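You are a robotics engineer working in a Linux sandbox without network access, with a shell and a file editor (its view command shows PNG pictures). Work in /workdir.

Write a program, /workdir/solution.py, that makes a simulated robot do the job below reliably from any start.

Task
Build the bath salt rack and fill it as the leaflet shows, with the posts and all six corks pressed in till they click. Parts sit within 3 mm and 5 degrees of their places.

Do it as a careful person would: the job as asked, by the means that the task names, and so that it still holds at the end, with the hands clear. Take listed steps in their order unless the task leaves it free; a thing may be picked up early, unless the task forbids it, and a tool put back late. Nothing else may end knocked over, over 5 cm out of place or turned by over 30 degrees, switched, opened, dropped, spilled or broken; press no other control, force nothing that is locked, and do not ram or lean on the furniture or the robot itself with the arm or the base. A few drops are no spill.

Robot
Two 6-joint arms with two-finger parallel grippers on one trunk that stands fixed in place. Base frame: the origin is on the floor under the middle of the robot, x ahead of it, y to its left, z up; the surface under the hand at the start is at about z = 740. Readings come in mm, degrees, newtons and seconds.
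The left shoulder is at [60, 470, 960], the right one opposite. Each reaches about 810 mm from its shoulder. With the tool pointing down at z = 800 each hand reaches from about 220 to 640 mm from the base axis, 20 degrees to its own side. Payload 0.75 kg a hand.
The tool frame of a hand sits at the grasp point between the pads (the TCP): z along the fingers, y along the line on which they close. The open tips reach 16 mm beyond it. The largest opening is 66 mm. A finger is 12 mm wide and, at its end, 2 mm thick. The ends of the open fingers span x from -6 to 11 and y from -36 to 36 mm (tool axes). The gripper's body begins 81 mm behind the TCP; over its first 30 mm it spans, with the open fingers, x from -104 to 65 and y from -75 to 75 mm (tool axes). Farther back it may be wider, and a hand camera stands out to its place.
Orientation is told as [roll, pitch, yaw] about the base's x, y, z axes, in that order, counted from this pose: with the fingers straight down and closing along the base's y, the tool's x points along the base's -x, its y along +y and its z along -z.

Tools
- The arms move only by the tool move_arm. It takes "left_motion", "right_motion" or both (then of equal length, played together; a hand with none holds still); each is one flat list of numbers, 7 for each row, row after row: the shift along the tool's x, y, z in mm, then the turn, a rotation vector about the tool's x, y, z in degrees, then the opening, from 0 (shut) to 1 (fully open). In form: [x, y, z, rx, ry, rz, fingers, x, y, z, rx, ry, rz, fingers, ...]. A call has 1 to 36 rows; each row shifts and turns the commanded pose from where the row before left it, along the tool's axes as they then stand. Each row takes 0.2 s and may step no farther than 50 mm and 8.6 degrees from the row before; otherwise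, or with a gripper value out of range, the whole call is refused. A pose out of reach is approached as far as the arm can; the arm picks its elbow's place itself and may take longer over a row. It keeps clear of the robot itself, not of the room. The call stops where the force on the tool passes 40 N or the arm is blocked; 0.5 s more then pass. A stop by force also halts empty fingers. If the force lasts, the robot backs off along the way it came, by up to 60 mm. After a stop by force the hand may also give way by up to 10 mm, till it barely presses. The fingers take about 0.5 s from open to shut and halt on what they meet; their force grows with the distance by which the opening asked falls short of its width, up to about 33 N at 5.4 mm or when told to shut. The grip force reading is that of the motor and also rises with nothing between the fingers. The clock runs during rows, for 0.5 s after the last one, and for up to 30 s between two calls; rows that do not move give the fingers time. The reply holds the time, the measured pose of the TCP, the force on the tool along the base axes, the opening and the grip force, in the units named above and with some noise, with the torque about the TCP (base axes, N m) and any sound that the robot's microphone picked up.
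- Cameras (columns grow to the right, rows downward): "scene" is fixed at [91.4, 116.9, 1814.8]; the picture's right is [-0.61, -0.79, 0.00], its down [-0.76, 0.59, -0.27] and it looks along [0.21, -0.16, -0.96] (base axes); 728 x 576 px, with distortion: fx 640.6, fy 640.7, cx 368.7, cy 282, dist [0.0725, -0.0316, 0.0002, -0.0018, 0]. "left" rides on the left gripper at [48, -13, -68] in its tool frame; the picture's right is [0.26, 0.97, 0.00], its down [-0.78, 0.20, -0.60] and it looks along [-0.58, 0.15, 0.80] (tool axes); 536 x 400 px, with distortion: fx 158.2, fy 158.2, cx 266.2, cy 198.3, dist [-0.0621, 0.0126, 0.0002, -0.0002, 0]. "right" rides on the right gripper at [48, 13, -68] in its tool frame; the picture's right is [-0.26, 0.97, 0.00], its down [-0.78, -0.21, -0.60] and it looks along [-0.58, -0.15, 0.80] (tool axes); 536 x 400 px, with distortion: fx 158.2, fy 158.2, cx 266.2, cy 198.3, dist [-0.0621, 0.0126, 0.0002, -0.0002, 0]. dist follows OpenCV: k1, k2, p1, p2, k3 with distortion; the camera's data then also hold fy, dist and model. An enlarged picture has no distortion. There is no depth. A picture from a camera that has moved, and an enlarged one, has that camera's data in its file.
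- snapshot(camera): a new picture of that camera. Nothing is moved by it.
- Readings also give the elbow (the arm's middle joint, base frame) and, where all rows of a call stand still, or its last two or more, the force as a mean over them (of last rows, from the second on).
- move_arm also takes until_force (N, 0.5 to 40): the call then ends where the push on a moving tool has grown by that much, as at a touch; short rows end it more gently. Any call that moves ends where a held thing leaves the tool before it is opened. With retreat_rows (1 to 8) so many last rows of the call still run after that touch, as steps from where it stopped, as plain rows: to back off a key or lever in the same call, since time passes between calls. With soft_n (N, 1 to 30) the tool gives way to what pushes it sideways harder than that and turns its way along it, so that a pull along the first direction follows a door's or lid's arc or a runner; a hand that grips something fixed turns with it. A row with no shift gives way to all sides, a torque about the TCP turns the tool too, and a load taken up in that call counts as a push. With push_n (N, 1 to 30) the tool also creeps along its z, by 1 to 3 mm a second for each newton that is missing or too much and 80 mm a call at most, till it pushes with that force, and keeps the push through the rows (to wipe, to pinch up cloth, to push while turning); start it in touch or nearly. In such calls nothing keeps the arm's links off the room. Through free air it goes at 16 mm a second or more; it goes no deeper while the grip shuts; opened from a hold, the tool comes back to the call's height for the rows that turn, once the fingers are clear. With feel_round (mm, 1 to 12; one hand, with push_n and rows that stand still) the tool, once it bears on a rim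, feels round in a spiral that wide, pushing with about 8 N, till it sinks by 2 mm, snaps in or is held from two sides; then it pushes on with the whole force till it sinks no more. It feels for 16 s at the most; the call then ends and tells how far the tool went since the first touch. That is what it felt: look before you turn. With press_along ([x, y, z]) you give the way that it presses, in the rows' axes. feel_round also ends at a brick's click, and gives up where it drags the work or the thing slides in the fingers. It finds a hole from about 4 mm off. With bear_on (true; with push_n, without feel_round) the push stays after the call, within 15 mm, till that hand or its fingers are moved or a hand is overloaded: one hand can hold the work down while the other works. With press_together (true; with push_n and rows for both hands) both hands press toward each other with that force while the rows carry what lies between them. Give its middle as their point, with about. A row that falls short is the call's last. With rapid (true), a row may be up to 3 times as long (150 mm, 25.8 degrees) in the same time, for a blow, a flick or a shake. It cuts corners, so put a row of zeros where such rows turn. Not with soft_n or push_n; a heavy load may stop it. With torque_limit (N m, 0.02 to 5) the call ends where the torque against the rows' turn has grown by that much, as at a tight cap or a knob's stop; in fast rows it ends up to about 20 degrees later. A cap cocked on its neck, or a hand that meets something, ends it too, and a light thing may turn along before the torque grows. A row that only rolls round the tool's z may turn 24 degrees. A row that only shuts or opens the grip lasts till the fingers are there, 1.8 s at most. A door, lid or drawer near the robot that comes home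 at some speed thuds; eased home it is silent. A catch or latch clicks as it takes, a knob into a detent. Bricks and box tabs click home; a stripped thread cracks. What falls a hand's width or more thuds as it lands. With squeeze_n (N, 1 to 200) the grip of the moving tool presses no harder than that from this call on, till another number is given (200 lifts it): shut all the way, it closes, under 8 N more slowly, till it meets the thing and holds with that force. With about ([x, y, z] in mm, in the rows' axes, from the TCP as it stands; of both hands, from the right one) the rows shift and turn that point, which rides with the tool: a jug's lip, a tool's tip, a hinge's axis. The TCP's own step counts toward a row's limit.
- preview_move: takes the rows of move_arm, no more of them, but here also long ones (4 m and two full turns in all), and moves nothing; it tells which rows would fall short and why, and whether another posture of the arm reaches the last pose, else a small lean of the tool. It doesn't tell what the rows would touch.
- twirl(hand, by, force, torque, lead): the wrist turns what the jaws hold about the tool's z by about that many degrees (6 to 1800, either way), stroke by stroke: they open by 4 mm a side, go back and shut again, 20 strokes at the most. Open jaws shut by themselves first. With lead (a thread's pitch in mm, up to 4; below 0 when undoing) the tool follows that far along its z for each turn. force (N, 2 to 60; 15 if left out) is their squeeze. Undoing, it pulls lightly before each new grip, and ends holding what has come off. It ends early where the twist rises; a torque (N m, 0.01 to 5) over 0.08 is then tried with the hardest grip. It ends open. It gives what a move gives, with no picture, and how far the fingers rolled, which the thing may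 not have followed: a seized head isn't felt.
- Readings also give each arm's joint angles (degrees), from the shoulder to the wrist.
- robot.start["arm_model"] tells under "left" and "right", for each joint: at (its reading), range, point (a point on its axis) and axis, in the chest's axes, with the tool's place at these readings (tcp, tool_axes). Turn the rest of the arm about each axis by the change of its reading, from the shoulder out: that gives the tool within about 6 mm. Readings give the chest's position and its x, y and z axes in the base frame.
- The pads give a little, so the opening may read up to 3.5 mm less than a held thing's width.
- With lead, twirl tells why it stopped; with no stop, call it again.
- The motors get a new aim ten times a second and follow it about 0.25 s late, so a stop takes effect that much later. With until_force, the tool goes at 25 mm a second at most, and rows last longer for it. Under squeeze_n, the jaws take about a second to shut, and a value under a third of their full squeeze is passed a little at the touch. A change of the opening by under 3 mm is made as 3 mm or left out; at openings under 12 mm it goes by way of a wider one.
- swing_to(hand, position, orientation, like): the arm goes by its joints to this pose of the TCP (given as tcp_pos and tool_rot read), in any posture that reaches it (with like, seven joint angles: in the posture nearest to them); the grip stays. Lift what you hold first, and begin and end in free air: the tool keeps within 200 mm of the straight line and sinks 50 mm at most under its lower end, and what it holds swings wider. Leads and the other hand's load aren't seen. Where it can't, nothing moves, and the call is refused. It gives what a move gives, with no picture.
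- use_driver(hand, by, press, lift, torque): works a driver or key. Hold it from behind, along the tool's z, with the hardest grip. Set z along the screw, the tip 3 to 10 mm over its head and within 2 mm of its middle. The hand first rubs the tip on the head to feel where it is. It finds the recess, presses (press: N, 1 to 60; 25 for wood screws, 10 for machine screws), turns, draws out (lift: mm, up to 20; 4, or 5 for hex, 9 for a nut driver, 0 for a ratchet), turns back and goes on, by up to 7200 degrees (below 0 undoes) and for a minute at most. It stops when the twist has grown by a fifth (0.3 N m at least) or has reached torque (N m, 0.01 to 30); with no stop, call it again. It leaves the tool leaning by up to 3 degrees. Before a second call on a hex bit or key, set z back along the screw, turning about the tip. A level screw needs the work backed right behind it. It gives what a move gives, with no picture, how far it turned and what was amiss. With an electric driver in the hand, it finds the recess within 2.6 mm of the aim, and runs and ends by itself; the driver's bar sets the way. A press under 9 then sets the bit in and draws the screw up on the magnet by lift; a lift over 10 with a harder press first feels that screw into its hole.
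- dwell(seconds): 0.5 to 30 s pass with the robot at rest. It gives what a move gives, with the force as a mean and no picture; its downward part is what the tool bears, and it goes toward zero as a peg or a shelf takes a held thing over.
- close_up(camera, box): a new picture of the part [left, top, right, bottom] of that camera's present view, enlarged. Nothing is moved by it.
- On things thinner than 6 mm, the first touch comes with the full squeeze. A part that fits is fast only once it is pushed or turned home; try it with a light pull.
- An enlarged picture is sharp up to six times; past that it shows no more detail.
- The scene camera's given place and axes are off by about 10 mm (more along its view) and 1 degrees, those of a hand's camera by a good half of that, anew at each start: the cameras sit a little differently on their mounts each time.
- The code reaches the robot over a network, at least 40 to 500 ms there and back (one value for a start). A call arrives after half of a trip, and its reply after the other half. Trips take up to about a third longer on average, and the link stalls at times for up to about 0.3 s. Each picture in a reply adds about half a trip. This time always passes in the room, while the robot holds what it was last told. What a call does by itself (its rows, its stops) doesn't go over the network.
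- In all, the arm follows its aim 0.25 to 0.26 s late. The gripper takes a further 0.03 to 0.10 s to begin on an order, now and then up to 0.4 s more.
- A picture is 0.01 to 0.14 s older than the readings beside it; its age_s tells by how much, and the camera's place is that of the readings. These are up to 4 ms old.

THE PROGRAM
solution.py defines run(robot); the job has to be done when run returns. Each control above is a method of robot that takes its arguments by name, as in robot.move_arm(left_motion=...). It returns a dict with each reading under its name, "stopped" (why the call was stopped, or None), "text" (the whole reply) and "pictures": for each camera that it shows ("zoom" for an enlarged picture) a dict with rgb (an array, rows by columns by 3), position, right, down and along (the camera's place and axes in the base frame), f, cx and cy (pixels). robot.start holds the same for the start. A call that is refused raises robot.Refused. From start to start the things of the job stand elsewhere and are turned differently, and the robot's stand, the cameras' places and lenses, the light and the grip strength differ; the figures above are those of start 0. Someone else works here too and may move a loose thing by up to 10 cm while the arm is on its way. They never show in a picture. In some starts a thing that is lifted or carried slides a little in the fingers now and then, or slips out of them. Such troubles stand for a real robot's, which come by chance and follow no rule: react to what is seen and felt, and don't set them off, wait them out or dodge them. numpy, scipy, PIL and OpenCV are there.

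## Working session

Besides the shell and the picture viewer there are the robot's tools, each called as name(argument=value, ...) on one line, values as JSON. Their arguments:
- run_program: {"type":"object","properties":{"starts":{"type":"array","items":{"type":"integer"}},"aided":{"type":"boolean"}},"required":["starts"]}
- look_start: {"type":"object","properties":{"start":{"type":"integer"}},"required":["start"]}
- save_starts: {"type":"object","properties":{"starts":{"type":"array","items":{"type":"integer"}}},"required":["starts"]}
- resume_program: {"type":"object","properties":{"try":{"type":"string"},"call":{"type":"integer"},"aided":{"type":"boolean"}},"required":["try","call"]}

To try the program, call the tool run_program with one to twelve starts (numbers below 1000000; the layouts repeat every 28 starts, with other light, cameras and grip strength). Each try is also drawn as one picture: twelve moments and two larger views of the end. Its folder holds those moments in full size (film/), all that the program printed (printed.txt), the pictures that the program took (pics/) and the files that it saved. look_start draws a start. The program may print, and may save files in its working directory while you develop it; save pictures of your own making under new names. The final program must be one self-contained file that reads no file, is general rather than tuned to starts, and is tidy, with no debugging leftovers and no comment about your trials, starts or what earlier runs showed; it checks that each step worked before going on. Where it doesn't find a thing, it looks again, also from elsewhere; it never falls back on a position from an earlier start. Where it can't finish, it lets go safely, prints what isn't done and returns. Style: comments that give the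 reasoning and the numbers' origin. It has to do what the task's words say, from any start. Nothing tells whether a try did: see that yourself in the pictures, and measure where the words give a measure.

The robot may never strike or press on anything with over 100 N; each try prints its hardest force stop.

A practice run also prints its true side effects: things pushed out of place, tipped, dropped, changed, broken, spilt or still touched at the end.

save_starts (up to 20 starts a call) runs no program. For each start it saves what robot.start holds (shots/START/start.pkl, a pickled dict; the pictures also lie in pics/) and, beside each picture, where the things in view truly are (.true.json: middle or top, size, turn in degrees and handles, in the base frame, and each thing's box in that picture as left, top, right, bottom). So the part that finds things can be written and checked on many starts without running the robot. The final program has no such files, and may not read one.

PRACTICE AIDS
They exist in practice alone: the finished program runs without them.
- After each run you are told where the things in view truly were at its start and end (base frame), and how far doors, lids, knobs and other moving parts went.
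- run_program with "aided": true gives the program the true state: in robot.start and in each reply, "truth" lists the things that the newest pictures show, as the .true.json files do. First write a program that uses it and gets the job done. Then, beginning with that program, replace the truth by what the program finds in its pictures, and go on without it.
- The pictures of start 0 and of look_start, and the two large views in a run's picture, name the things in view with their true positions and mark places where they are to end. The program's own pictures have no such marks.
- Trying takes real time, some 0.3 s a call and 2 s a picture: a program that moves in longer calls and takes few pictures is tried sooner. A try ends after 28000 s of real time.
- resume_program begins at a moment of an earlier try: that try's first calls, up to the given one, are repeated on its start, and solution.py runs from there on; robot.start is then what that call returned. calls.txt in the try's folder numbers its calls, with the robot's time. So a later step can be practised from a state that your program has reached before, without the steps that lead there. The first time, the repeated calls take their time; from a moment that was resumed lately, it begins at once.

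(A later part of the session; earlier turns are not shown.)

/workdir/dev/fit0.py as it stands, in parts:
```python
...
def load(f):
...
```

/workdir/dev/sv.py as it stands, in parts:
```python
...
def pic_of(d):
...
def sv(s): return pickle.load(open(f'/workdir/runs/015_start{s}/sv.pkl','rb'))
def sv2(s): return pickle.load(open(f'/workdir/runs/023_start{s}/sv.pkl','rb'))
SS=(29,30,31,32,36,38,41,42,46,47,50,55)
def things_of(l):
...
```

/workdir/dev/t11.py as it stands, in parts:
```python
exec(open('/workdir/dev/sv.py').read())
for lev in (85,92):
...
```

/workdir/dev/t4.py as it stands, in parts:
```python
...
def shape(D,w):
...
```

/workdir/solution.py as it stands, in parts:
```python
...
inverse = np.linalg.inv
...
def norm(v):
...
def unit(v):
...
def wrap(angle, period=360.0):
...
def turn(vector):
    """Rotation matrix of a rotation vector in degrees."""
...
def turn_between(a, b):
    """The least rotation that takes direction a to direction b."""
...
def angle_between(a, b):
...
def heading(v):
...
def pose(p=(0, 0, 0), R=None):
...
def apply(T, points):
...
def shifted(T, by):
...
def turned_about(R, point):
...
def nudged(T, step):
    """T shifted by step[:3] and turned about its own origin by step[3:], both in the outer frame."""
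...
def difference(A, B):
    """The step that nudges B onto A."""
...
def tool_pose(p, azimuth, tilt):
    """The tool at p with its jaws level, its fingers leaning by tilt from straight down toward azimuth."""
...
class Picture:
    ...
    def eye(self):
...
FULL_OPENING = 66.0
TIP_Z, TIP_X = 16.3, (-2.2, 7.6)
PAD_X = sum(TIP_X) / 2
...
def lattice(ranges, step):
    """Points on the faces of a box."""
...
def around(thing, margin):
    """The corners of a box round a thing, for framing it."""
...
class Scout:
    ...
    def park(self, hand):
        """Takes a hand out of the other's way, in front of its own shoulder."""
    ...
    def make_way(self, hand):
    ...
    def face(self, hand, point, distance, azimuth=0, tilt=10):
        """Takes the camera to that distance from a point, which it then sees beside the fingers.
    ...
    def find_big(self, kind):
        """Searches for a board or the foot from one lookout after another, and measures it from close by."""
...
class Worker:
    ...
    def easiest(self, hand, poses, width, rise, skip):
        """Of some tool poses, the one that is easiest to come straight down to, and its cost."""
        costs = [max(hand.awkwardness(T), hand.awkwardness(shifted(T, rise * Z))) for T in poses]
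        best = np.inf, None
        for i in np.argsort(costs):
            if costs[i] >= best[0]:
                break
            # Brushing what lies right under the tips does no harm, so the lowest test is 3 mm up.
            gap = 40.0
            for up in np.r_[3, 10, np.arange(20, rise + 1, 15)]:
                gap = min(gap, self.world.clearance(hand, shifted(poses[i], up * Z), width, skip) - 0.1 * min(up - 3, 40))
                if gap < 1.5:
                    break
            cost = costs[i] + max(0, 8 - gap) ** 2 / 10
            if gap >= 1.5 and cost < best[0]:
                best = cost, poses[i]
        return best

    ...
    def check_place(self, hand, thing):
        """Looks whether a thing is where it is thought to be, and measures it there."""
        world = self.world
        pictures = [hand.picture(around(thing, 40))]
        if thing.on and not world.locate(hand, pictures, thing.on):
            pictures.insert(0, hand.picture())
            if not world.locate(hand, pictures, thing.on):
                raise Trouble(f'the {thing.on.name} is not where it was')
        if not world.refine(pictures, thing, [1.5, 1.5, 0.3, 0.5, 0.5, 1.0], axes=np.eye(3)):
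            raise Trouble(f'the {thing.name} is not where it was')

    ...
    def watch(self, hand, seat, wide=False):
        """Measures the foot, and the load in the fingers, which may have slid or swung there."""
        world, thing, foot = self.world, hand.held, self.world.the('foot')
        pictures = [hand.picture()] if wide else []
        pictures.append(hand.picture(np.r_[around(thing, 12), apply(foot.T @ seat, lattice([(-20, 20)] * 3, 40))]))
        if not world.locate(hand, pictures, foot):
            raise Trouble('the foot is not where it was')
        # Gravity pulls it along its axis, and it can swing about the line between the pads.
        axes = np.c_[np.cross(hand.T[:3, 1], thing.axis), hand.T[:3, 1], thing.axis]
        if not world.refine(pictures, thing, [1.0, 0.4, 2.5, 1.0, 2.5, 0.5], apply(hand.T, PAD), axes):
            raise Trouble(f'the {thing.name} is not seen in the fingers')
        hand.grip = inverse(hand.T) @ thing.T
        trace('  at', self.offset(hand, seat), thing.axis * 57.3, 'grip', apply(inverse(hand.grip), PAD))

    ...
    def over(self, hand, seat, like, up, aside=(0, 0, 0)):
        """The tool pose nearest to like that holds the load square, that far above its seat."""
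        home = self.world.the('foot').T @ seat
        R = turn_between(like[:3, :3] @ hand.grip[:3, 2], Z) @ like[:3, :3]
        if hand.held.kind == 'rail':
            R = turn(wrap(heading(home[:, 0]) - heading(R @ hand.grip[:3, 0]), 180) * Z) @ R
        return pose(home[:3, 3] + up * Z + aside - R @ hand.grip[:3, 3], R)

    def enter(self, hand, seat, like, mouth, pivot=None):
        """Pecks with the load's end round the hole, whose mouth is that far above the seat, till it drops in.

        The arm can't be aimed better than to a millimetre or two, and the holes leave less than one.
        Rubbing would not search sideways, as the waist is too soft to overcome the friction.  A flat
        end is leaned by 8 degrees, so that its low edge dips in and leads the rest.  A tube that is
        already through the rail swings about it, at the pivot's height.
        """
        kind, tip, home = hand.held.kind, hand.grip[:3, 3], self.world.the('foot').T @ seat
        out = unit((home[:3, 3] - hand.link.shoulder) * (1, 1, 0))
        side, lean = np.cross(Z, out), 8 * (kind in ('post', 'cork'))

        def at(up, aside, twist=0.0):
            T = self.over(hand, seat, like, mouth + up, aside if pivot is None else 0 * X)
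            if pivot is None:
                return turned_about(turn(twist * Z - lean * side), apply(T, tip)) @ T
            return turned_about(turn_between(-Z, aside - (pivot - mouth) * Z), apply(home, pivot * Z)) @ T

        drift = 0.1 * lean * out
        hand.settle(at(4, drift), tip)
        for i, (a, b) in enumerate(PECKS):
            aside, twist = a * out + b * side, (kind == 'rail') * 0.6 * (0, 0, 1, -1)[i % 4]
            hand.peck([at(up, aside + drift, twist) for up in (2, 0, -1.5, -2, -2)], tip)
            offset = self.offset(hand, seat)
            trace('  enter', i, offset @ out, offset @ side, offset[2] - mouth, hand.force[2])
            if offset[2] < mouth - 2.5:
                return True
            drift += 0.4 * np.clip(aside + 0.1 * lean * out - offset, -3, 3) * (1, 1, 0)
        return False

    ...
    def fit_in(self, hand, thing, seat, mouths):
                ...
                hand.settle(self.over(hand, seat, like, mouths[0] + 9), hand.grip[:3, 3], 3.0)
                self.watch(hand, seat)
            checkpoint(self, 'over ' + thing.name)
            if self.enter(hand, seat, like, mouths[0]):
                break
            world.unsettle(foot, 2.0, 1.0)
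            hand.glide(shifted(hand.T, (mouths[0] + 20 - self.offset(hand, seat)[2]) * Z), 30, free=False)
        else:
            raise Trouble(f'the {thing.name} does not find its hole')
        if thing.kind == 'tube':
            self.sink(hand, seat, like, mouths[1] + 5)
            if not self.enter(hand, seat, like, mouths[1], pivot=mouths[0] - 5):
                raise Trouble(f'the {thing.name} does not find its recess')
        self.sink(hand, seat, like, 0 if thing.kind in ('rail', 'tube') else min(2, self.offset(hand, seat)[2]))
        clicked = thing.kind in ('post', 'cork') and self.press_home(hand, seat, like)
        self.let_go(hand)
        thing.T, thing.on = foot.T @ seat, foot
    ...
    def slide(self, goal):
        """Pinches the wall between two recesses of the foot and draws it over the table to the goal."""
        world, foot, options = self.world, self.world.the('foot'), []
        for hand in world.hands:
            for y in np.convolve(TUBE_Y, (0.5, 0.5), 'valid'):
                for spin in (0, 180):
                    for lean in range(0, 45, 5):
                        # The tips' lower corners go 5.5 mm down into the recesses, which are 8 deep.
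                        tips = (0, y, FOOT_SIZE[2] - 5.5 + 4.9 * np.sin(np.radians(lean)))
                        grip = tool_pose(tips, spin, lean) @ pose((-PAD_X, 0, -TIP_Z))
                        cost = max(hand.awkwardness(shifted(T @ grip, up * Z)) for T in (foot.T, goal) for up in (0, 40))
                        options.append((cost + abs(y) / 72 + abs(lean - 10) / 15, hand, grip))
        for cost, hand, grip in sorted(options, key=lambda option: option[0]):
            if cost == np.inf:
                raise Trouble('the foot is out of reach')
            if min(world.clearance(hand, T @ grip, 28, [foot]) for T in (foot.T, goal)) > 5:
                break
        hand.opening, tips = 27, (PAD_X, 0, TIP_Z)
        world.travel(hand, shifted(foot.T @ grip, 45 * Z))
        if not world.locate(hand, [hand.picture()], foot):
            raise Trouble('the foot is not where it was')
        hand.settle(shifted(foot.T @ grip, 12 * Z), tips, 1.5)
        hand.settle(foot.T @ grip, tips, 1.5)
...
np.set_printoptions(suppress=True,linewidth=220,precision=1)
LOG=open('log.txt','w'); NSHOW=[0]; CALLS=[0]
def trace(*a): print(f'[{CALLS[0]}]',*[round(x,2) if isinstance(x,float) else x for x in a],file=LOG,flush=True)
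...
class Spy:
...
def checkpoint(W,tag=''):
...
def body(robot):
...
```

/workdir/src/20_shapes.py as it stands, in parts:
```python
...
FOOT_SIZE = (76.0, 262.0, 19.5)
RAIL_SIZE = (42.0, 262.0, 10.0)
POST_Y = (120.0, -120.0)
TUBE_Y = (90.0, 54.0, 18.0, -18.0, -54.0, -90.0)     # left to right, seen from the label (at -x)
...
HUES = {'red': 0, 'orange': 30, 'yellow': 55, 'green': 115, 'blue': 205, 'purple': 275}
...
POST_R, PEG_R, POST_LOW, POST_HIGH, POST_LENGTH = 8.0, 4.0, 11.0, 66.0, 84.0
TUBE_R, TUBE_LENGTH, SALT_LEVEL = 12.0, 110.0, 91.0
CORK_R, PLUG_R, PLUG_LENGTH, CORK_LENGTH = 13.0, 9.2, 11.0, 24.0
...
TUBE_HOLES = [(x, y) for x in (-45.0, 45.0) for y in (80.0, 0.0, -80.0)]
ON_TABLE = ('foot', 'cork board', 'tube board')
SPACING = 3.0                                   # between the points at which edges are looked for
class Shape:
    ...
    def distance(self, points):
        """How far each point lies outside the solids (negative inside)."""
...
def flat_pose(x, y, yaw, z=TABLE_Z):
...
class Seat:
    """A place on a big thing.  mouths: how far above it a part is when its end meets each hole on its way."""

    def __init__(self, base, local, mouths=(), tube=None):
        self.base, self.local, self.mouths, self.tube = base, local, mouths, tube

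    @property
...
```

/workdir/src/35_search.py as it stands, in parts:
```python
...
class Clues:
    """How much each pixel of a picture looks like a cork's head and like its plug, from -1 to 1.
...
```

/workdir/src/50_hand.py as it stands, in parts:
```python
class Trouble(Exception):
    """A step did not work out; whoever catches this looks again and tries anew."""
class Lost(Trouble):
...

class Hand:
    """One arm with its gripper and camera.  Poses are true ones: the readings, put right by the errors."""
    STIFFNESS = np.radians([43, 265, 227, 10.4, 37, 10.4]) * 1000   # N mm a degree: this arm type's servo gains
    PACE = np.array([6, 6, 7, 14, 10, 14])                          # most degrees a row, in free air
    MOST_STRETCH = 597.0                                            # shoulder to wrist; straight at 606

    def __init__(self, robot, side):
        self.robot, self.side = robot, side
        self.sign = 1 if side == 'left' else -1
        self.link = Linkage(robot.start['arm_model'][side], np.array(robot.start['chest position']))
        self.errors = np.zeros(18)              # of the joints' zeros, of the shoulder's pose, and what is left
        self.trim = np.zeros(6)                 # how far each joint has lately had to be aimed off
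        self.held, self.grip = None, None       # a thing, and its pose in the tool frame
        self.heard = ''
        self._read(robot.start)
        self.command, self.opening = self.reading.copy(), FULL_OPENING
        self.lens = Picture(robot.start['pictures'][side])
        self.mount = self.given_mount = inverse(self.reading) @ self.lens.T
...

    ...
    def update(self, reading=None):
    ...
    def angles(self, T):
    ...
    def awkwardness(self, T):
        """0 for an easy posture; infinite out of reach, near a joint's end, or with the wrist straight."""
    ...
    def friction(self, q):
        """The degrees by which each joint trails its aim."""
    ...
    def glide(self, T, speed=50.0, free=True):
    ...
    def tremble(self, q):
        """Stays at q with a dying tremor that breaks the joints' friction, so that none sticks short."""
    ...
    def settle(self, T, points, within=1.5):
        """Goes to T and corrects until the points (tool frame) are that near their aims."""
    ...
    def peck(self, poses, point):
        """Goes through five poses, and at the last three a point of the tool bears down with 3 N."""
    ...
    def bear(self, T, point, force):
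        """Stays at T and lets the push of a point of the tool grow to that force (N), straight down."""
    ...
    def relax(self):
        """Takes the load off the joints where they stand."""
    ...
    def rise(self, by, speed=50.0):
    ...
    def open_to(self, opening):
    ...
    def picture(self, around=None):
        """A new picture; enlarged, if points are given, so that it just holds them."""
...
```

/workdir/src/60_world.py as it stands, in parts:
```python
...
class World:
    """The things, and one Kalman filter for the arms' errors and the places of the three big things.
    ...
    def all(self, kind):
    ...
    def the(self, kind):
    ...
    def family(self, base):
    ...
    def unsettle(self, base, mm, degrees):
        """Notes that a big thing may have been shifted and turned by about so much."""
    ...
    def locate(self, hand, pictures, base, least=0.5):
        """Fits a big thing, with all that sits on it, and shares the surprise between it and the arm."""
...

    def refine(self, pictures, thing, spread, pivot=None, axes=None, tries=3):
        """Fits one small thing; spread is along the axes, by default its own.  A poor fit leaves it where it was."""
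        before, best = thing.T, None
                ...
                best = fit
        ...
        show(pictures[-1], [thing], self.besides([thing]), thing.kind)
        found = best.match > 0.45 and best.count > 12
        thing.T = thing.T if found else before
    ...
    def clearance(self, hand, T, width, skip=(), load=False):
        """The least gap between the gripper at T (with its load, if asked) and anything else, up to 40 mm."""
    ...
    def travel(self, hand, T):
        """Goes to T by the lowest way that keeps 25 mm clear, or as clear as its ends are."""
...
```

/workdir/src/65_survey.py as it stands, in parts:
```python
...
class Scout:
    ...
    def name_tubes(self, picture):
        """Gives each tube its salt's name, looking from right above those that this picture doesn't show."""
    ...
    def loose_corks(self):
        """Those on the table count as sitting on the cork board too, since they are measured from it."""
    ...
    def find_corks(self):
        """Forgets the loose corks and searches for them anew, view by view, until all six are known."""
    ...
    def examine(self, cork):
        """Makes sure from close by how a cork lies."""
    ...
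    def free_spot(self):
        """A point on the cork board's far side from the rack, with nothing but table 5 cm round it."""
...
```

```bash
cd /workdir; cp src/70_handling.py dev/70_old.py; cat > src/70_handling.py <<'E'
# ----------------------------------------------------------------------------------------------
# Taking things and putting them in.
# ----------------------------------------------------------------------------------------------
PAD = np.array([PAD_X, 0, 8.0])                 # the point between the pads that a thing's axis goes through
ROOM = 6.0                                      # between each open finger and the thing
LIFT = {'post': 35, 'tube': 50, 'cork': 35, 'rail': 35}         # takes it well clear of its holder
# Where to try for a hole, in mm away from the shoulder and to the left of that.
PECKS = [(0, 0), (1.5, 0), (-1.2, 0), (0.5, 1.3), (0.5, -1.3), (2.8, 0), (-2.5, 0), (0, 0), (1.5, 2.5), (1.5, -2.5)]


def spun(kind, step=15):
    """The turns about its own axis that leave a thing as it is."""
    return [pose(R=turn(angle * Z)) for angle in range(0, 360, 180 if kind == 'rail' else step)]


def grips_for(kind, any_way=False):
    """Ways to hold a thing, the best first: cost, width, and the tool's pose in the thing's frame.

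    A lean of 20 degrees from its axis shows the thing best.  More is needed to reach far or to take
    what lies on its side, and a negative lean has the camera on top.
    """
    grips = []
    for lean in range(-150, 151, 10) if any_way else range(-75, 80, 5):
        cost = 0 if any_way else abs(lean - 20) / 20 if lean >= 0 else 1.5 - lean / 25
        if kind == 'cork':
            # The pads cover the head; drawn back by 3.5 mm they still hold, and keep off what it lies on.
            T = tool_pose((17.5 + 4.5 * np.cos(np.radians(lean))) * Z, 0, lean) @ pose(-PAD)
            grips += [(cost + back / 7, 2 * CORK_R, T @ pose(-back * Z)) for back in (0, 3.5)[:1 + (abs(lean) > 35)]]
        else:
            width, height, spin = {'post': (2 * POST_R, 46, 0), 'tube': (2 * TUBE_R, 101, 0), 'rail': (RAIL_SIZE[0], 9, 90)}[kind]
            grips.append((cost, width, tool_pose(height * Z, spin, lean) @ pose(-PAD)))
    if any_way and kind == 'cork':              # end to end, for one that lies along a wall
        grips += [(1.5, CORK_LENGTH, tool_pose(12 * Z, 0, 90) @ pose(-PAD - 2 * Z, turn(roll * Z)) @ pose((0, 0, 0)))
                  for roll in (90, -90)]
    return sorted(grips, key=lambda grip: grip[0])


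class Worker:
    def __init__(self, world):
        self.world = world

    # ---- choosing a grip

    def easiest(self, hand, poses, width, rise, thing):
        """Of some tool poses, the one that is easiest to come straight down to, and its cost."""
        poses = [T for T in poses if T[2, 2] < -0.2]
        costs = [hand.awkwardness(T) + max(0, angle_between(T[:3, 2], -Z) - 35) / 40 for T in poses]
        best = np.inf, None
        for i in np.argsort(costs):
            if costs[i] >= best[0]:
                break
            cost, gap = max(costs[i], hand.awkwardness(shifted(poses[i], rise * Z))), 40.0
            # Brushing what lies right under the tips does no harm, so the lowest test is 3 mm up.
            for up in np.r_[3, 10, np.arange(20, rise + 1, 15)]:
                if gap >= 1.5 and cost < best[0]:
                    gap = min(gap, self.world.clearance(hand, shifted(poses[i], up * Z), width, [thing]) - 0.1 * min(up - 3, 40))
            cost += max(0, 8 - gap) ** 2 / 10
            if gap >= 1.5 and cost < best[0]:
                best = cost, poses[i]
        return best

    def plan(self, hand, thing, seats, any_way=False):
        """The easiest way to move a thing to one of the seats: cost, width, the tool's pose to take it, seat."""
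        best, turns = (np.inf, None, None, None), spun(thing.kind)
        for cost, width, grip in grips_for(thing.kind, any_way):
            if cost >= best[0]:
                break
            more, start = self.easiest(hand, [thing.T @ R @ grip for R in turns], width + 2 * ROOM, LIFT[thing.kind] + 15, thing)
            for seat in seats:
                if cost + more + seat.cost < best[0]:
                    last, _ = self.easiest(hand, [seat.T @ R @ grip for R in turns], width + 8, seat.hover, thing)
                    best = min(best, (cost + more + seat.cost + last, width, start, seat), key=lambda way: way[0])
        trace('plan', thing.name, hand.side, float(best[0]), *([angle_between(-best[2][:3, 2], thing.axis), angle_between(-best[2][:3, 2], Z), heading(best[2][:3, 2]), hand.angles(best[2])] if best[2] is not None else []))
        return best

    # ---- taking

    def look(self, hand, base, points, wide=False):
        """Takes an enlarged picture of some points and measures a big thing by it, or else by a whole one."""
        pictures = [hand.picture(points)]
        if wide or not self.world.locate(hand, pictures, base):
            pictures.insert(0, hand.picture())
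            if not self.world.locate(hand, pictures, base):
                raise Lost(base)
        return pictures

    def check_place(self, hand, thing):
        """Looks whether a thing is where it is thought to be, and measures it there."""
        pictures = self.look(hand, thing.on, around(thing, 40))
        tipped = thing.kind == 'cork' and thing.axis[2] < 0.998
        spread = [1.5, 1.5, 0.7, 3, 3, 4] if tipped else [1.5, 1.5, 0.3, 0.5, 0.5, 1.0]
        if not self.world.refine(pictures, thing, spread, axes=np.eye(3)):
            raise Lost(thing)

    def take(self, hand, thing, width, T):
        """Grips a thing with the tool at T, or where the thing turns out to need it, and lifts it."""
        grip, lift = inverse(T) @ thing.T, LIFT[thing.kind]
        pad = apply(inverse(grip), PAD)

        def aim():
            # A round thing's fit may spin it about its axis, which the hand must not follow.
            R = thing.T[:3, :3] @ grip[:3, :3].T if thing.kind == 'rail' else turn_between(T[:3, :3] @ grip[:3, 2], thing.axis) @ T[:3, :3]
            return pose(thing.T[:3, 3] - R @ grip[:3, 3], R)

        hand.opening = width + 2 * ROOM
        self.world.travel(hand, shifted(T, (lift + 10) * Z))
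        self.check_place(hand, thing)
        hand.settle(shifted(aim(), 18 * Z), PAD, 2.5)
        hand.settle(aim(), PAD)
        self.check_place(hand, thing)
        trace('  off by', apply(inverse(hand.T) @ aim(), PAD) - PAD)
        if norm(apply(aim(), PAD) - apply(hand.T, PAD)) > 2.5:
            hand.settle(aim(), PAD)
        hand.open_to(0)
        trace('  width', hand.width)
        if not width - 4 < hand.width < width + 1.5:
            hand.open_to(width + 2 * ROOM)
            raise Lost(thing)
        hand.held, hand.grip, hand.span = thing, inverse(hand.T) @ thing.T, width
        hand.origin = Seat(thing.on, inverse(thing.on.T) @ thing.T, {'post': [POST_LOW], 'tube': [26]}.get(thing.kind, []))
        # The pads square the thing up and draw it into their middle.
        axis = hand.grip[:3, 2]
        square = Y * np.sign(axis[1]) if abs(grip[1, 2]) > 0.7 else axis * (1, 0, 1)
        hand.grip = turned_about(turn_between(axis, square), PAD) @ hand.grip
        hand.grip[1, 3] -= apply(hand.grip, pad)[1]
        self.world.unsettle(thing.on, 0.5, 0.2)
        thing.on = None
        hand.update()
        hand.rise(lift, 30)

    # ---- putting in

    def watch(self, hand, seat, wide=False):
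        """Measures the seat, and the load in the fingers, which may have slid or swung there."""
        world, thing = self.world, hand.held
        pictures = self.look(hand, seat.base, np.r_[around(thing, 12), apply(seat.T, lattice([(-20, 20)] * 3, 40))], wide)
        # Gravity pulls it along its axis, and it can swing about the line between the pads.
        along = thing.axis if abs(hand.grip[1, 2]) < 0.7 else hand.T[:3, 2]
        axes, pivot = np.c_[np.cross(hand.T[:3, 1], along), hand.T[:3, 1], along], apply(hand.T, PAD)
        swing = 5.0 if thing.kind == 'cork' else 2.5
        if not (world.refine(pictures, thing, [1.0, 0.4, 2.5, 1.0, swing, 0.5], pivot, axes, least=0.55)
                or world.refine(pictures, thing, [3.0, 0.5, 6.0, 1.5, 3 * swing, 0.5], pivot, axes, tries=6)):
            raise Trouble(f'the {thing.name} is not seen in the fingers')
        hand.grip = inverse(hand.T) @ thing.T
        if seat.tube:
            world.refine(pictures[-1:], seat.tube, [0.3, 0.3, 0.2, 0.7, 0.7, 0.01], seat.tube.at(0, 0, 20))
        trace('  at', self.offset(hand, seat), thing.axis * 57.3, 'grip', apply(inverse(hand.grip), PAD))

    @staticmethod
    def offset(hand, seat):
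        return (hand.held.T - seat.T)[:3, 3]

    @staticmethod
    def over(hand, seat, like, up, aside=(0, 0, 0)):
        """The tool pose nearest to like that holds the load square, that far above its seat."""
        home = seat.T
        R = turn_between(like[:3, :3] @ hand.grip[:3, 2], home[:3, 2]) @ like[:3, :3]
        if hand.held.kind == 'rail':
            R = turn(wrap(heading(home[:, 0]) - heading(R @ hand.grip[:3, 0]), 180) * Z) @ R
        return pose(home[:3, 3] + up * Z + aside - R @ hand.grip[:3, 3], R)

    def approach(self, hand, seat):
        """Brings the load to just above its seat's first mouth.  Returns the tool's pose for the seat."""
        thing, tip = hand.held, hand.grip[:3, 3]
        poses = [seat.T @ R @ inverse(hand.grip) for R in spun(thing.kind, 5)]
        like = self.easiest(hand, poses, hand.span + 6, seat.hover, thing)[1]
        if like is None:
            raise Stuck(f'the {thing.name} is held so that it does not reach its place')
        if thing.kind == 'rail':
            # Right under the hand the rail would hide the foot.
            self.world.travel(hand, self.over(hand, seat, like, seat.hover + 5, -55 * unit(seat.T[:3, 0] * seat.T[0, 0])))
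            self.watch(hand, seat, wide=True)
            hand.glide(self.over(hand, seat, like, seat.hover - 5))
        else:
            self.world.travel(hand, self.over(hand, seat, like, seat.hover))
            self.watch(hand, seat, wide=True)
            hand.settle(self.over(hand, seat, like, seat.hover - 11), tip, 3.0)
            self.watch(hand, seat)
        return like

    def enter(self, hand, seat, like, mouth, pivot=None):
        """Pecks with the load's end round the hole, whose mouth is that far above the seat, till it drops in.

        The arm can't be aimed better than to a millimetre or two, and the holes leave less than one.
        Rubbing would not search sideways, as the waist is too soft to overcome the friction.  A flat
        end is leaned by 8 degrees, so that its low edge dips in and leads the rest.  A tube that is
        already through the rail swings about it, at the pivot's height.
        """
        kind, tip, home = hand.held.kind, hand.grip[:3, 3], seat.T
        out = unit((home[:3, 3] - hand.link.shoulder) * (1, 1, 0))
        side, lean = np.cross(Z, out), 8 * (kind in ('post', 'cork'))

        def at(up, aside, twist=0.0):
            T = self.over(hand, seat, like, mouth + up, aside if pivot is None else 0 * X)
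            if pivot is None:
                return turned_about(turn(twist * Z - lean * side), apply(T, tip)) @ T
            return turned_about(turn_between(-Z, aside - (pivot - mouth) * Z), apply(home, pivot * Z)) @ T

        drift = 0.1 * lean * out
        hand.settle(at(4, drift), tip)
        for i, (a, b) in enumerate(PECKS):
            aside, twist = a * out + b * side, (kind == 'rail') * 0.6 * (0, 0, 1, -1)[i % 4]
            hand.peck([at(up, aside + drift, twist) for up in (2, 0, -1.5, -2, -2)], tip)
            offset = self.offset(hand, seat)
            trace('  enter', i, offset @ out, offset @ side, offset[2] - mouth, hand.force[2])
            if offset[2] < mouth - 2.5:
                return True
            drift += 0.4 * np.clip(aside + 0.1 * lean * out - offset, -3, 3) * (1, 1, 0)
        return False

    def sink(self, hand, seat, like, to):
        """Lets the load down till it is that far above its seat."""
        hand.glide(self.over(hand, seat, like, to), 20, free=False)
        trace('  sunk', self.offset(hand, seat), hand.force)

    def press(self, hand, T, point, most):
        """Bears down with a point of the tool, harder and harder, till a click or till it has sunk that far."""
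        spot, lean = apply(T, point), np.zeros(3)
        for force in range(4, 35, 3):
            sunk = apply(hand.T, point) - spot
            if 'snap' in hand.heard or -sunk[2] > most:
                break
            lean -= 0.6 * sunk * (1, 1, 0) * (force > 4)
            hand.bear(shifted(T, sunk[2] * Z + lean), point, force)
            trace('  press', force, apply(hand.T, point) - spot, hand.force, hand.width)
        hand.relax()

    def put(self, hand, seat, press=False):
        """Puts the load in or on a seat, presses it till it clicks if asked, and lets go."""
        thing, hand.heard = hand.held, ''
        like = self.approach(hand, seat)
        try:
            for i, mouth in enumerate(seat.mouths):
                if i:
                    self.sink(hand, seat, like, mouth + 5)
                if not self.enter(hand, seat, like, mouth, seat.mouths[0] - 5 if i else None):
                    raise Trouble(f'the {thing.name} does not find its hole')
        except Trouble:
            self.world.unsettle(seat.base, 2.0, 1.0)
            hand.rise(seat.hover - self.offset(hand, seat)[2], 30)
            raise
        self.sink(hand, seat, like, min(2, self.offset(hand, seat)[2]) if press else 0)
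        if press:
            self.press(hand, self.over(hand, seat, like, 0), hand.grip[:3, 3], 5)
        elif self.offset(hand, seat)[2] > 0.5:
            hand.bear(self.over(hand, seat, like, 0), hand.grip[:3, 3], 2)
            hand.relax()
        hand.held, thing.T, thing.on, seat.part = None, seat.T, seat.base, thing
        seat.clicked = 'snap' in hand.heard
        self.world.unsettle(seat.base, 1.5, 0.6)
        hand.open_to(hand.span + 8)
        hand.rise(45)

    # ---- making sure

    def stands_proud(self, hand, seat):
        """Measures a part in its seat from where the hand is, and returns by how much it is too high."""
        thing = seat.part
        thing.T, thing.on = seat.T, None
        try:
            pictures = self.look(hand, seat.base, around(thing, 30), wide=thing.kind == 'rail')
        finally:
            thing.T, thing.on = seat.T, seat.base
        spread = [0.4, 0.4, 4, 2.5, 1.0, 0.2] if thing.kind == 'rail' else [0.6, 0.6, 4, 1.0, 1.0, 0.01]
        if not self.world.refine(pictures, thing, spread, thing.at(0, 0, 0), tries=5):
            raise Lost(thing)
        ends = [(0, y * (thing.kind == 'rail'), 0) for y in POST_Y]
        proud = float(np.max(apply(thing.T, ends)[:, 2] - apply(seat.T, ends)[:, 2]))
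        trace('PROUD', thing.name, proud, seat.clicked, thing.axis * 57.3)
        return proud

    def press_top(self, hand, seat):
        """Presses a part home with the fingertips: on a cork's top, a post's shoulder or the rail's high end."""
        thing, hand.heard = seat.part, ''
        spots = {'cork': [(0, 0, CORK_LENGTH)], 'post': [(0, 0, POST_HIGH)], 'rail': [(0, y, RAIL_SIZE[2]) for y in (108, -108)]}
        spot = max(apply(thing.T, spots[thing.kind]), key=lambda point: point[2])
        tip, width = np.array([TIP_X[1], 0, TIP_Z]), (2 * PEG_R + 2 * ROOM) * (thing.kind == 'post')
        poses = [tool_pose(spot, azimuth, tilt) @ pose(-tip) for tilt in range(5, 65, 5) for azimuth in range(-90, 91, 15)]
        T = self.easiest(hand, poses, width, 30, thing)[1]
        if T is None:
            raise Trouble(f'the {thing.name} is out of reach')
        hand.opening = width
        self.world.travel(hand, shifted(T, 30 * Z))
        hand.settle(shifted(T, 4 * Z), tip)
        hand.open_to(0)
        hand.glide(shifted(T, -Z), 15, free=False)
        self.press(hand, T, tip, 2 + (thing.T - seat.T)[2, 3] + 10 * (thing.kind == 'rail'))
        seat.clicked |= 'snap' in hand.heard
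        self.world.unsettle(seat.base, 1.5, 0.6)
        if width:
            hand.open_to(width)
        hand.rise(45)
        hand.open_to(40)

    # ---- sliding the foot

    def slide(self, goal, make_way):
        """Pinches the wall between two recesses of the foot and draws it over the table to the goal."""
        world, foot, options = self.world, self.world.the('foot'), []
        for hand in world.hands:
            for y in np.convolve(TUBE_Y, (0.5, 0.5), 'valid'):
                for spin in (0, 180):
                    for lean in range(0, 45, 5):
                        # The tips' lower corners go 5.5 mm down into the recesses, which are 8 deep.
                        tips = (0, y, FOOT_SIZE[2] - 5.5 + 4.9 * np.sin(np.radians(lean)))
                        grip = tool_pose(tips, spin, lean) @ pose((-PAD_X, 0, -TIP_Z))
                        cost = max(hand.awkwardness(shifted(T @ grip, up * Z)) for T in (foot.T, goal) for up in (0, 40))
                        options.append((cost + abs(y) / 72 + abs(lean - 10) / 15, hand, grip))
        for cost, hand, grip in sorted(options, key=lambda option: option[0]):
            if cost == np.inf:
                raise Trouble('the foot is out of reach')
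            if min(world.clearance(hand, foot.T @ grip, 28, [foot]), world.clearance(hand, goal @ grip, 28, world.family(foot))) > 5:
                break
        make_way(hand)
        hand.opening, tips = 27, (PAD_X, 0, TIP_Z)
        world.travel(hand, shifted(foot.T @ grip, 45 * Z))
        for up in (12, 0):
            if not world.locate(hand, [hand.picture()], foot):
                raise Lost(foot)
            hand.settle(shifted(foot.T @ grip, up * Z), tips, 1.5)
        hand.open_to(0)
        trace('slide', hand.side, cost, hand.width)
        if 7 < hand.width < 14:
            grip, aim = inverse(foot.T) @ hand.T, goal
            hand.glide(aim @ grip, free=False)
            # The soft arm lags behind its aim by the foot's drag, so the aim is moved on by what is missing.
            for _ in range(4):
                miss = difference(goal, hand.T @ inverse(grip)) * (1, 1, 0, 0, 0, 1)
                trace('  miss', miss)
                if norm(miss[:2]) < 3 and abs(miss[5]) < 1.5:
                    break
                aim = nudged(aim, 0.6 * miss)
                hand.tremble(hand.angles(aim @ grip))
            now = hand.T @ inverse(grip)
            world.put(foot, flat_pose(now[0, 3], now[1, 3], heading(now[:, 0])))
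            hand.relax()
        hand.open_to(24)
        hand.rise(60)
        world.unsettle(foot, 3, 2)
        if not world.locate(hand, [hand.picture()], foot):
            raise Lost(foot)


E
cat > src/80_job.py <<'E'
# ----------------------------------------------------------------------------------------------
# The job, step by step as on the leaflet.
# ----------------------------------------------------------------------------------------------
# Heights above the foot's underside at which the parts' lower ends rest.
POST_SEAT, RAIL_SEAT, TUBE_SEAT = 8.8, 75.0, 12.3
FOOT_OUTLINE = lattice([(-FOOT_SIZE[0] / 2, FOOT_SIZE[0] / 2), (-FOOT_SIZE[1] / 2, FOOT_SIZE[1] / 2), (5, 5)], 8)


class Job:
    def __init__(self, robot):
        self.world = World(robot)
        self.scout, self.worker = Scout(self.world), Worker(self.world)
        self.seats = {}                         # by the name of what belongs there

    # ---- when something goes wrong

    def persist(self, step, *arguments):
        """Runs a step until it works, six times at the most, sorting out what went wrong in between."""
        trouble = None
        for _ in range(6):
            try:
                if trouble:
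                    self.recover(trouble)
                return step(*arguments)
            except Trouble as error:
                trouble = error
                trace('TROUBLE', error)
                checkpoint(self, 'trouble')
        raise trouble

    def recover(self, trouble):
        world, lost = self.world, [trouble.thing] if isinstance(trouble, Lost) else []
        for hand in world.hands:
            if hand.held:
                hand.open_to(0)
                if abs(hand.width - hand.span) > 6:
                    lost.append(hand.held)
                    hand.held.T, hand.held.on, hand.held = hand.origin.T, hand.origin.base, None
                    trace('DROPPED', lost[-1].name)
            if world.clearance(hand, hand.T, hand.width) < 15 and not hand.held:
                hand.open_to(min(hand.width + 6, FULL_OPENING))
                hand.rise(50)
            if hand.held and isinstance(trouble, Stuck):
                self.put_away(hand)
        for thing in lost:
            self.find_again(thing)

    def find_again(self, thing):
        if thing.kind in ON_TABLE:
            self.scout.find_big(thing.kind)
            return
        for seat in self.seats.values():
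            if seat.part is thing:
                seat.part, seat.clicked = None, False
        if thing.kind == 'cork':
            thing.on = self.world.the('cork board')
            self.scout.find_corks()
        else:
            self.scout.find_big(thing.on.kind)

    def put_away(self, hand):
        """Puts a load back where it came from."""
        thing = hand.held
        self.worker.put(hand, hand.origin)
        thing.sure = thing.kind != 'cork'

    # ---- corks that lie badly

    def lay_aside(self, cork):
        """Moves a cork to a free spot: upright if one grip can do that, else lying so that the next one can."""
        world, hand, board = self.world, self.world.right, self.world.the('cork board')
        spot = self.scout.free_spot()
        out = heading(apply(board.T, spot) - hand.link.shoulder) - heading(board.T[:, 0])
        seats = [Seat(board, pose(spot))]
        for swing in (0, 45, -45, 90, -90):     # of the plug's way from straight out
            R = turn((out + swing) * Z) @ turn(-90 * Y)
            seats.append(Seat(board, pose(spot + CORK_R * Z - 17.5 * R[:, 2], R), cost=3 + abs(swing) / 90))
        _, width, T, seat = self.worker.plan(hand, cork, seats, any_way=True)
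        if seat is None:
            return False
        self.worker.take(hand, cork, width, T)
        hand.origin = seat
        self.put_away(hand)
        cork.sure = seat is seats[0]
        return True

    # ---- step 1: the foot

    def strain(self, T):
        """With the foot at T, the longest way that an arm has to reach: the right one to posts, the left to tubes."""
        return max(norm((apply(T, (0, y, 0)) - hand.link.shoulder)[:2])
                   for hand, ys in ((self.world.right, POST_Y), (self.world.left, TUBE_Y)) for y in ys)

    def way_gaps(self, goal, things):
        """For each thing, its least gap to the foot at each of nine points on its straight way to the goal."""
        start = self.world.the('foot').T
        way = [apply(nudged(start, share * difference(goal, start)), FOOT_OUTLINE) for share in np.linspace(0, 1, 9)]
        return np.array([[thing.shape.distance(apply(inverse(thing.T), points + up * Z)).min() for points in way]
                         for thing in things for up in [8 * (thing.kind == 'cork')]]).reshape(-1, 9)

    def place_for_foot(self):
        """Where both arms reach all of the rack best: square to the table's edge, 15 mm or more from it."""
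        world, foot = self.world, self.world.the('foot')
        boards = [world.the('cork board'), world.the('tube board')]
        edge = boards[0].T @ world.edge
        middle = np.mean(apply(inverse(edge), [board.middle for board in boards])[:, 1])
        yaw, best = 180 * (foot.T[:3, 0] @ edge[:3, 0] < 0), (self.strain(foot.T) - 20, foot.T)
        if best[0] > 640 or abs(wrap(heading(foot.T[:, 0]) - heading(edge[:, 0]), 180)) > 12:
            best = (best[0] + 20 * (abs(wrap(heading(foot.T[:, 0]), 180)) > 12), foot.T)
            for x in FOOT_SIZE[0] / 2 + np.array([15, 35, 55]):
                for y in middle + np.arange(-40, 41, 5):
                    goal = edge @ pose((x, y, 0), turn(yaw * Z))
                    gaps = self.way_gaps(goal, boards)
                    if self.strain(goal) < best[0] and np.all(gaps.min(axis=1) > np.minimum(gaps[:, 0] - 1, 6)) and gaps[:, -1].min() > 15:
                        best = self.strain(goal), goal
        return best[1]

    def set_foot(self):
        """Clears the corks out of the rack's way and draws the foot to where it is best built on."""
        world, foot, passed_over = self.world, self.world.the('foot'), []
        for _ in range(10):
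            goal, corks = self.place_for_foot(), [cork for cork in self.scout.loose_corks() if cork not in passed_over]
            gaps = self.way_gaps(goal, corks)
            # Next to the finished rack there would be no room to lean the hand over a lying cork.
            crowding = [cork for cork, gap in zip(corks, gaps) if gap.min() < 8 or gap[-1] < (18 if cork.axis[2] > 0.95 else 90)]
            trace('FOOT', foot.T[:2, 3], heading(foot.T[:, 0]), goal[:2, 3], self.strain(foot.T), self.strain(goal), gaps.min(axis=1), gaps[:, -1], len(crowding))
            if crowding:
                if not crowding[0].sure:
                    self.scout.examine(crowding[0])
                elif not self.lay_aside(crowding[0]):
                    passed_over.append(crowding[0])
            elif goal is foot.T:
                return
            else:
                self.worker.slide(goal, self.scout.make_way)
                if passed_over:
                    passed_over = []
                    self.scout.find_corks()

    # ---- steps 2 to 6

    def plan_rack(self):
        foot = self.world.the('foot')
        for y, name in zip(POST_Y, ('left post', 'right post')):
            self.seats[name] = Seat(foot, pose((0, y, POST_SEAT)), [POST_LOW])
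        self.seats['rail'] = Seat(foot, pose((0, 0, RAIL_SEAT)), [POST_LENGTH - POST_HIGH])
        for y, colour in zip(TUBE_Y, HUES):
            tube = next(thing for thing in self.world.things if thing.name == colour + ' tube')
            self.seats[tube.name] = Seat(foot, pose((0, y, TUBE_SEAT)), [RAIL_SEAT + RAIL_SIZE[2] - TUBE_SEAT, FOOT_SIZE[2] - TUBE_SEAT])
            self.seats['cork of the ' + tube.name] = Seat(foot, None, [PLUG_LENGTH], tube)

    def fetch(self, hand, name):
        """Takes the part for a seat; of several alike, the easiest."""
        world, seat = self.world, self.seats[name]
        if seat.tube:
            return self.fetch_cork(hand, seat)
        parts = [thing for thing in world.things if thing.name in (name, name.split()[-1]) and thing.on is not seat.base]
        for part in sorted(parts, key=lambda thing: thing.T[0, 3]):
            _, width, T, found = self.worker.plan(hand, part, [seat])
            if found:
                self.scout.make_way(hand)
                return self.worker.take(hand, part, width, T)
        raise Trouble(f'there is no way to take the {name}')

    def fetch_cork(self, hand, seat):
        """Lying corks go first, since the far tubes need the hand to lean as much as they do."""
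        if not self.scout.loose_corks():
            self.scout.find_corks()
        for turned in range(3):
            corks = sorted(self.scout.loose_corks(), key=lambda cork: (cork.axis[2] > 0.9, -cork.T[1, 3]))
            for cork in corks:
                if not cork.sure:
                    self.scout.examine(cork)
                cost, width, T, _ = self.worker.plan(hand, cork, [seat])
                if cost < 7 + 2 * turned:
                    self.scout.make_way(hand)
                    return self.worker.take(hand, cork, width, T)
            if not any(self.lay_aside(cork) for cork in corks):
                break
        raise Trouble('there is no cork to be had')

    def install(self, name):
        """Brings one part into its seat from whatever state it is in, and sees that it is home."""
        seat = self.seats[name]
        hand = self.world.left if name.endswith('tube') and not seat.tube else self.world.right
        clicks = bool(seat.tube) or name.endswith('post')
        if seat.part is None:
            if not hand.held:
                self.fetch(hand, name)
            self.scout.make_way(hand)
            self.worker.put(hand, seat, clicks)
        else:
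            self.scout.face(hand, seat.part.middle, 200, -30 * hand.sign, 35)
        for _ in range(3):
            proud = self.worker.stands_proud(hand, seat)
            if seat.clicked or proud < (0.8 if clicks else 2.5):
                seat.part.T, seat.done = seat.T, True
                return
            if seat.part.kind == 'tube':
                break
            self.worker.press_top(hand, seat)
        raise Trouble(f'the {name} is not home')

    def build(self):
        world, scout = self.world, self.scout
        self.persist(scout.prepare)
        self.persist(lambda: scout.name_tubes(scout.find_big('tube board')))
        self.persist(scout.find_big, 'cork board')
        self.persist(scout.find_big, 'foot')
        self.persist(scout.find_edge)
        self.persist(scout.find_corks)
        self.plan_rack()
        checkpoint(self, 'surveyed')
        self.assemble()

    def assemble(self):
        world, scout = self.world, self.scout
        if not any(seat.part for seat in self.seats.values()) and not world.right.held:
            self.persist(self.set_foot)
        tubes = [colour + ' tube' for colour in HUES]
        corks = ['cork of the ' + tube for tube in tubes]
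        # Within a step the far end comes first, so that the hand never works across what is in.
        for names, hand in ((['left post', 'right post'], world.right), (['rail'], world.right),
                            (tubes[:3], world.left), (tubes[3:], world.left), (corks, world.right)):
            if names is corks and not any(self.seats[name].part for name in corks) and not hand.held:
                self.persist(scout.find_corks)  # taking the rail may have set one rolling
            for name in sorted(names, key=lambda name: hand.sign * self.seats[name].T[1, 3]):
                if not self.seats[name].done:
                    checkpoint(self, name)
                    self.persist(self.install, name)
                    trace('DONE', name)

    def finish(self):
        for hand in self.world.hands:
            try:
                if hand.held:
                    self.put_away(hand)
                self.scout.park(hand)
            except Trouble as trouble:
                print(f'While clearing the hands: {trouble}.')
        missing = [name for name, seat in self.seats.items() if not seat.done]
        print('Not done: ' + (', '.join(missing) or 'the whole rack') if missing or not self.seats else 'The rack is built and filled.')


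def run(robot):
    job = Job(robot)
    try:
        job.build()
    except Trouble as trouble:
        print(f'Stopped: {trouble}.')
    job.finish()
E
python3 - <<'E'
s=open('/workdir/src/20_shapes.py').read()
s=s.replace("""    def __init__(self, base, local, mouths=(), tube=None):
        self.base, self.local, self.mouths, self.tube = base, local, mouths, tube
""","""    def __init__(self, base, local, mouths=(), tube=None, cost=0.0):
        self.base, self.local, self.mouths, self.tube, self.cost = base, local, mouths, tube, cost
        self.hover = max(mouths, default=5) + 20            # the height from which it is looked at
        self.part, self.clicked, self.done = None, False, False
""")
open('/workdir/src/20_shapes.py','w').write(s)
s=open('/workdir/src/50_hand.py').read()
s=s.replace('''class Hand:
''','''class Stuck(Trouble):
    """The load has to be put down and taken anew."""


class Hand:
''')
s=s.replace("""        self.heard = ''
""","""        self.span, self.origin = 0.0, None      # its width there, and the seat that it came from
        self.heard = ''
""")
open('/workdir/src/50_hand.py','w').write(s)
s=open('/workdir/src/60_world.py').read()
s=s.replace("axes=None, tries=3):","axes=None, tries=3, least=0.45):").replace("found = best.match > 0.45 and","found = best.match > least and")
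open('/workdir/src/60_world.py','w').write(s)
s=open('/workdir/src/70_handling.py').read()
s=s.replace("tool_pose(12 * Z, 0, 90) @ pose(-PAD - 2 * Z, turn(roll * Z)) @ pose((0, 0, 0)))","tool_pose(12 * Z, 0, 90) @ pose(R=turn(roll * Z)) @ pose(-PAD - 2 * Z))")
open('/workdir/src/70_handling.py','w').write(s)
E
cat > dev/pre.py <<'E'
import traceback
_run=run
def run(robot):
    try: body(Spy(robot))
    except Exception as e:
        trace(traceback.format_exc());print('ended',repr(e)[:80])
E
echo 'def body(robot): _run(robot)' > exp/full.py; cat mk.sh; ./mk.sh full; python3 -c "exec(open('solution.py').read())"; python3 -m pyflakes solution.py 2>&1 | head
cat > dev/t12.py <<'E'
# offline planner test on the corks found in run 023
import pickle,time,sys
exec(open('/workdir/solution.py').read().replace("LOG=open('log.txt','w')","LOG=sys.stdout"))
src=open('/workdir/dev/sv.py').read().split('\n',1)[1];exec(src)
class Rb: pass
_t=trace
for s in [int(a) for a in sys.argv[1:]] or SS:
    r=Rb();r.start=pickle.load(open(f'/workdir/shots/{s%28}/start.pkl','rb'));J=Job(r);W=J.world
    d=sv2(s);W.things=things_of(d['corks1'][1]);cb=W.the('cork board');W.edge=pose((-140,0,0));P=[]
    for k in('corks0','corks1'):
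        p=pic_of(d[k][0][0]);c0=[t for t in things_of(d[k][1]) if t.kind=='cork board'][0];p.T=cb.T@inverse(c0.T)@p.T;P.append(p)
    for t,c in zip(W.all('tube'),HUES): t.name=c+' tube'
    trace=lambda *a:0;show=lambda *a:0;it=iter(P)
    J.scout._clues=lambda *a:(lambda p:p and Clues(p,W.things))(next(it,None));J.scout.find_corks();trace=_t
    foot=W.the('foot');goal=J.place_for_foot();ck=J.scout.loose_corks();g=J.way_gaps(goal,ck)
    print('==',s,len(ck),'foot',foot.T[:2,3],round(heading(foot.T[:,0])),'->',goal[:2,3],round(J.strain(foot.T)),round(J.strain(goal)))
    J.scout.free_spot=lambda:np.array([-70,-200,0.]);J.worker.take=lambda *a:0;J.put_away=lambda h:print('    -> seat cost',h.origin.cost)
    rest=[]
    for c,gap in zip(ck,g):
        if gap.min()<8 or gap[-1]<(18 if c.axis[2]>.95 else 90):
            t=time.time();print('  aside',round(angle_between(c.axis,Z)),round(gap.min()),round(gap[-1]),end=' ');J.lay_aside(c);print('    t',round(time.time()-t,1));W.things.remove(c)
        elif c.axis[2]<.95 or c.middle[0]>cb.T[0,3]+20: rest.append(c)
    W.put(foot,goal);J.plan_rack()
    for n,t in zip(['left post','right post','rail']+[c+' tube' for c in HUES],W.all('post')+W.all('rail')+W.all('tube')): t.T=J.seats[n].T;t.on=foot
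    far=max([v for v in J.seats.values() if v.tube],key=lambda v:v.T[1,3])
    for c in rest:
        t=time.time();print('  direct',round(angle_between(c.axis,Z)),apply(inverse(cb.T),c.middle),end=' ');J.worker.plan(W.right,c,[far])
E
python3 dev/t12.py 2>&1 | cut -c1-170
```

```text
#!/bin/bash
# mk.sh EXPERIMENT : library + debugging + experiment -> solution.py
cat src/[1-8]*.py dev/debug.py dev/aid.py dev/pre.py exp/$1.py > solution.py; python3 -m py_compile solution.py
python3.13: No module named pyflakes
== 29 6 foot [420.3 -66.3] -2 -> [286.9 -34.6] 721 636
  aside 69 -2 19 [0] plan cork right 0.52 40.0 29.31 -66.57 [ 58.1  38.6  98.4 -26.8  63.4 139.5]
    -> seat cost 0.0
    t 0.6
== 30 6 foot [ 367.8 -122.3] -2 -> [ 285.8 -112. ] 747 709
  aside 0 -1 3 [0] plan cork right 0.0 30.0 29.76 -119.35 [ 46.9  35.2 105.   -7.2  69.   -8.6]
    -> seat cost 0.0
    t 0.2
  direct 88 [33.4 49.6 19.9] [0] plan cork right inf
== 31 6 foot [371.4  -3. ] -180 -> [280.2 -15.8] 664 617
  aside 1 -2 -2 [0] plan cork right 0.0 30.0 29.27 179.14 [45.6 41.1 92.1 22.3 69.3 33.4]
    -> seat cost 0.0
    t 0.1
  direct 3 [21.1 52.  19.2] [0] plan cork right 0.56 10.0 7.5 -10.2 [ 36.7  26.4 112.8  -9.3  36.1  43.9]
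  direct 80 [-129.8  -21.4   12.7] [0] plan cork right 4.92 65.0 20.94 -45.64 [ 59.9  15.2 145.6 -40.9  31.7 -84.2]
== 32 6 foot [445.3  -3.1] 7 -> [333.6 -13.2] 693 639
  aside 88 -5 -4 [0] plan cork right 1.34 50.0 37.99 -91.95 [ 57.   59.9  58.7 -18.6  94.9 -26.9]
    -> seat cost 0.0
    t 0.6
== 36 6 foot [542.3 -30.3] 4 -> [425.5 -39.1] 766 703
  aside 1 1 1 [0] plan cork right 0.0 30.0 30.14 178.49 [31.8 53.6 66.4 16.  86.1 26.7]
    -> seat cost 0.0
    t 0.1
  direct 179 [121.9  25.2  11.9] [0] plan cork right inf
  direct 87 [ 33.9 -50.5  20.2] [0] plan cork right 10.53 75.0 18.96 -128.3 [  13.4   55.3   58.4  -11.8   81.6 -163. ]
== 38 6 foot [490.7 -51.4] 0 -> [490.7 -51.4] 748 748
  aside 71 83 83 [0] plan cork right 0.5 30.0 40.84 -80.93 [ 57.9  53.1  74.1 -25.6  86.2 -31.9]
    -> seat cost 0.0
    t 0.4
  direct 1 [116.   37.1  11.8] [0] plan cork right 1.88 40.0 40.15 -30.73 [ 29.3  45.3  88.3 -59.3  40.5 104.1]
  direct 5 [20.8 -5.2 18.9] [0] plan cork right 1.86 30.0 28.36 -23.68 [ 25.   29.2 113.9 -52.2  26.8  84. ]
== 41 6 foot [382.2 -54.1] 18 -> [289.  -41.1] 703 643
  aside 179 0 35 [0] plan cork right 8.77 130.0 50.23 14.33 [  57.9   33.6  131.6 -125.3   40.5  163.2]
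    -> seat cost 3.0
    t 0.7
  direct 75 [-124.6  -81.2   12.3] [0] plan cork right 6.61 55.0 33.17 106.58 [-23.2  19.7 146.6  38.   43.1  76.6]
== 42 6 foot [405.2 -55.8] -136 -> [340.1 -44.1] 717 665
  aside 85 -1 8 [0] plan cork right 1.44 50.0 35.1 -93.05 [ 52.7  50.7  76.  -19.   83.8 -30.4]
    -> seat cost 0.0
    t 0.7
== 46 6 foot [502.5  35.9] -1 -> [382.6  24.7] 768 694
  aside 0 -2 -2 [0] plan cork right 0.0 30.0 29.95 -89.85 [ 57.3  56.9  59.5 -15.7  89.5 -28.9]
    -> seat cost 0.0
    t 0.1
  aside 1 -2 -2 [0] plan cork right 0.0 20.0 20.55 -76.75 [ 51.9  54.5  61.2 -16.3  78.  -47.9]
    -> seat cost 0.0
    t 0.1
  direct 90 [-125.8   11.1   12.6] [0] plan cork right 2.85 45.0 45.39 -17.99 [ 64.7  31.7 129.7 -79.   46.  -26. ]
== 47 6 foot [470.2 -62.9] -2 -> [334.4 -65.6] 744 683
  aside 1 -2 -2 [0] plan cork right 0.0 30.0 29.46 178.41 [37.9 40.6 93.2 19.3 70.8 27.2]
    -> seat cost 0.0
    t 0.2
  aside 89 40 40 [0] plan cork right 2.16 50.0 39.5 -3.08 [ 68.1  25.5 142.5 -93.9  37.1 -18.9]
    -> seat cost 0.0
    t 0.6
== 50 6 foot [501.3 -75.4] 1 -> [394.1 -32.3] 775 680
  aside 180 0 2 [0] plan cork right 5.69 140.0 40.27 -59.51 [ 55.2  50.9  79.2 -37.8  73.4 -45.8]
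    -> seat cost 3.5
    t 0.8
== 55 6 foot [490.4 -34.7] 3 -> [400.4 -26.4] 737 677
  aside 0 -2 -2 [0] plan cork right 0.0 30.0 29.58 -105.0 [ 47.9  54.6  64.1 -13.   88.1 -23.6]
    -> seat cost 0.0
    t 0.1
  aside 89 62 62 [0] plan cork right 2.71 50.0 38.61 3.61 [  56.1   26.8  136.3 -105.3   30.9  -26.8]
    -> seat cost 0.0
    t 0.7
```

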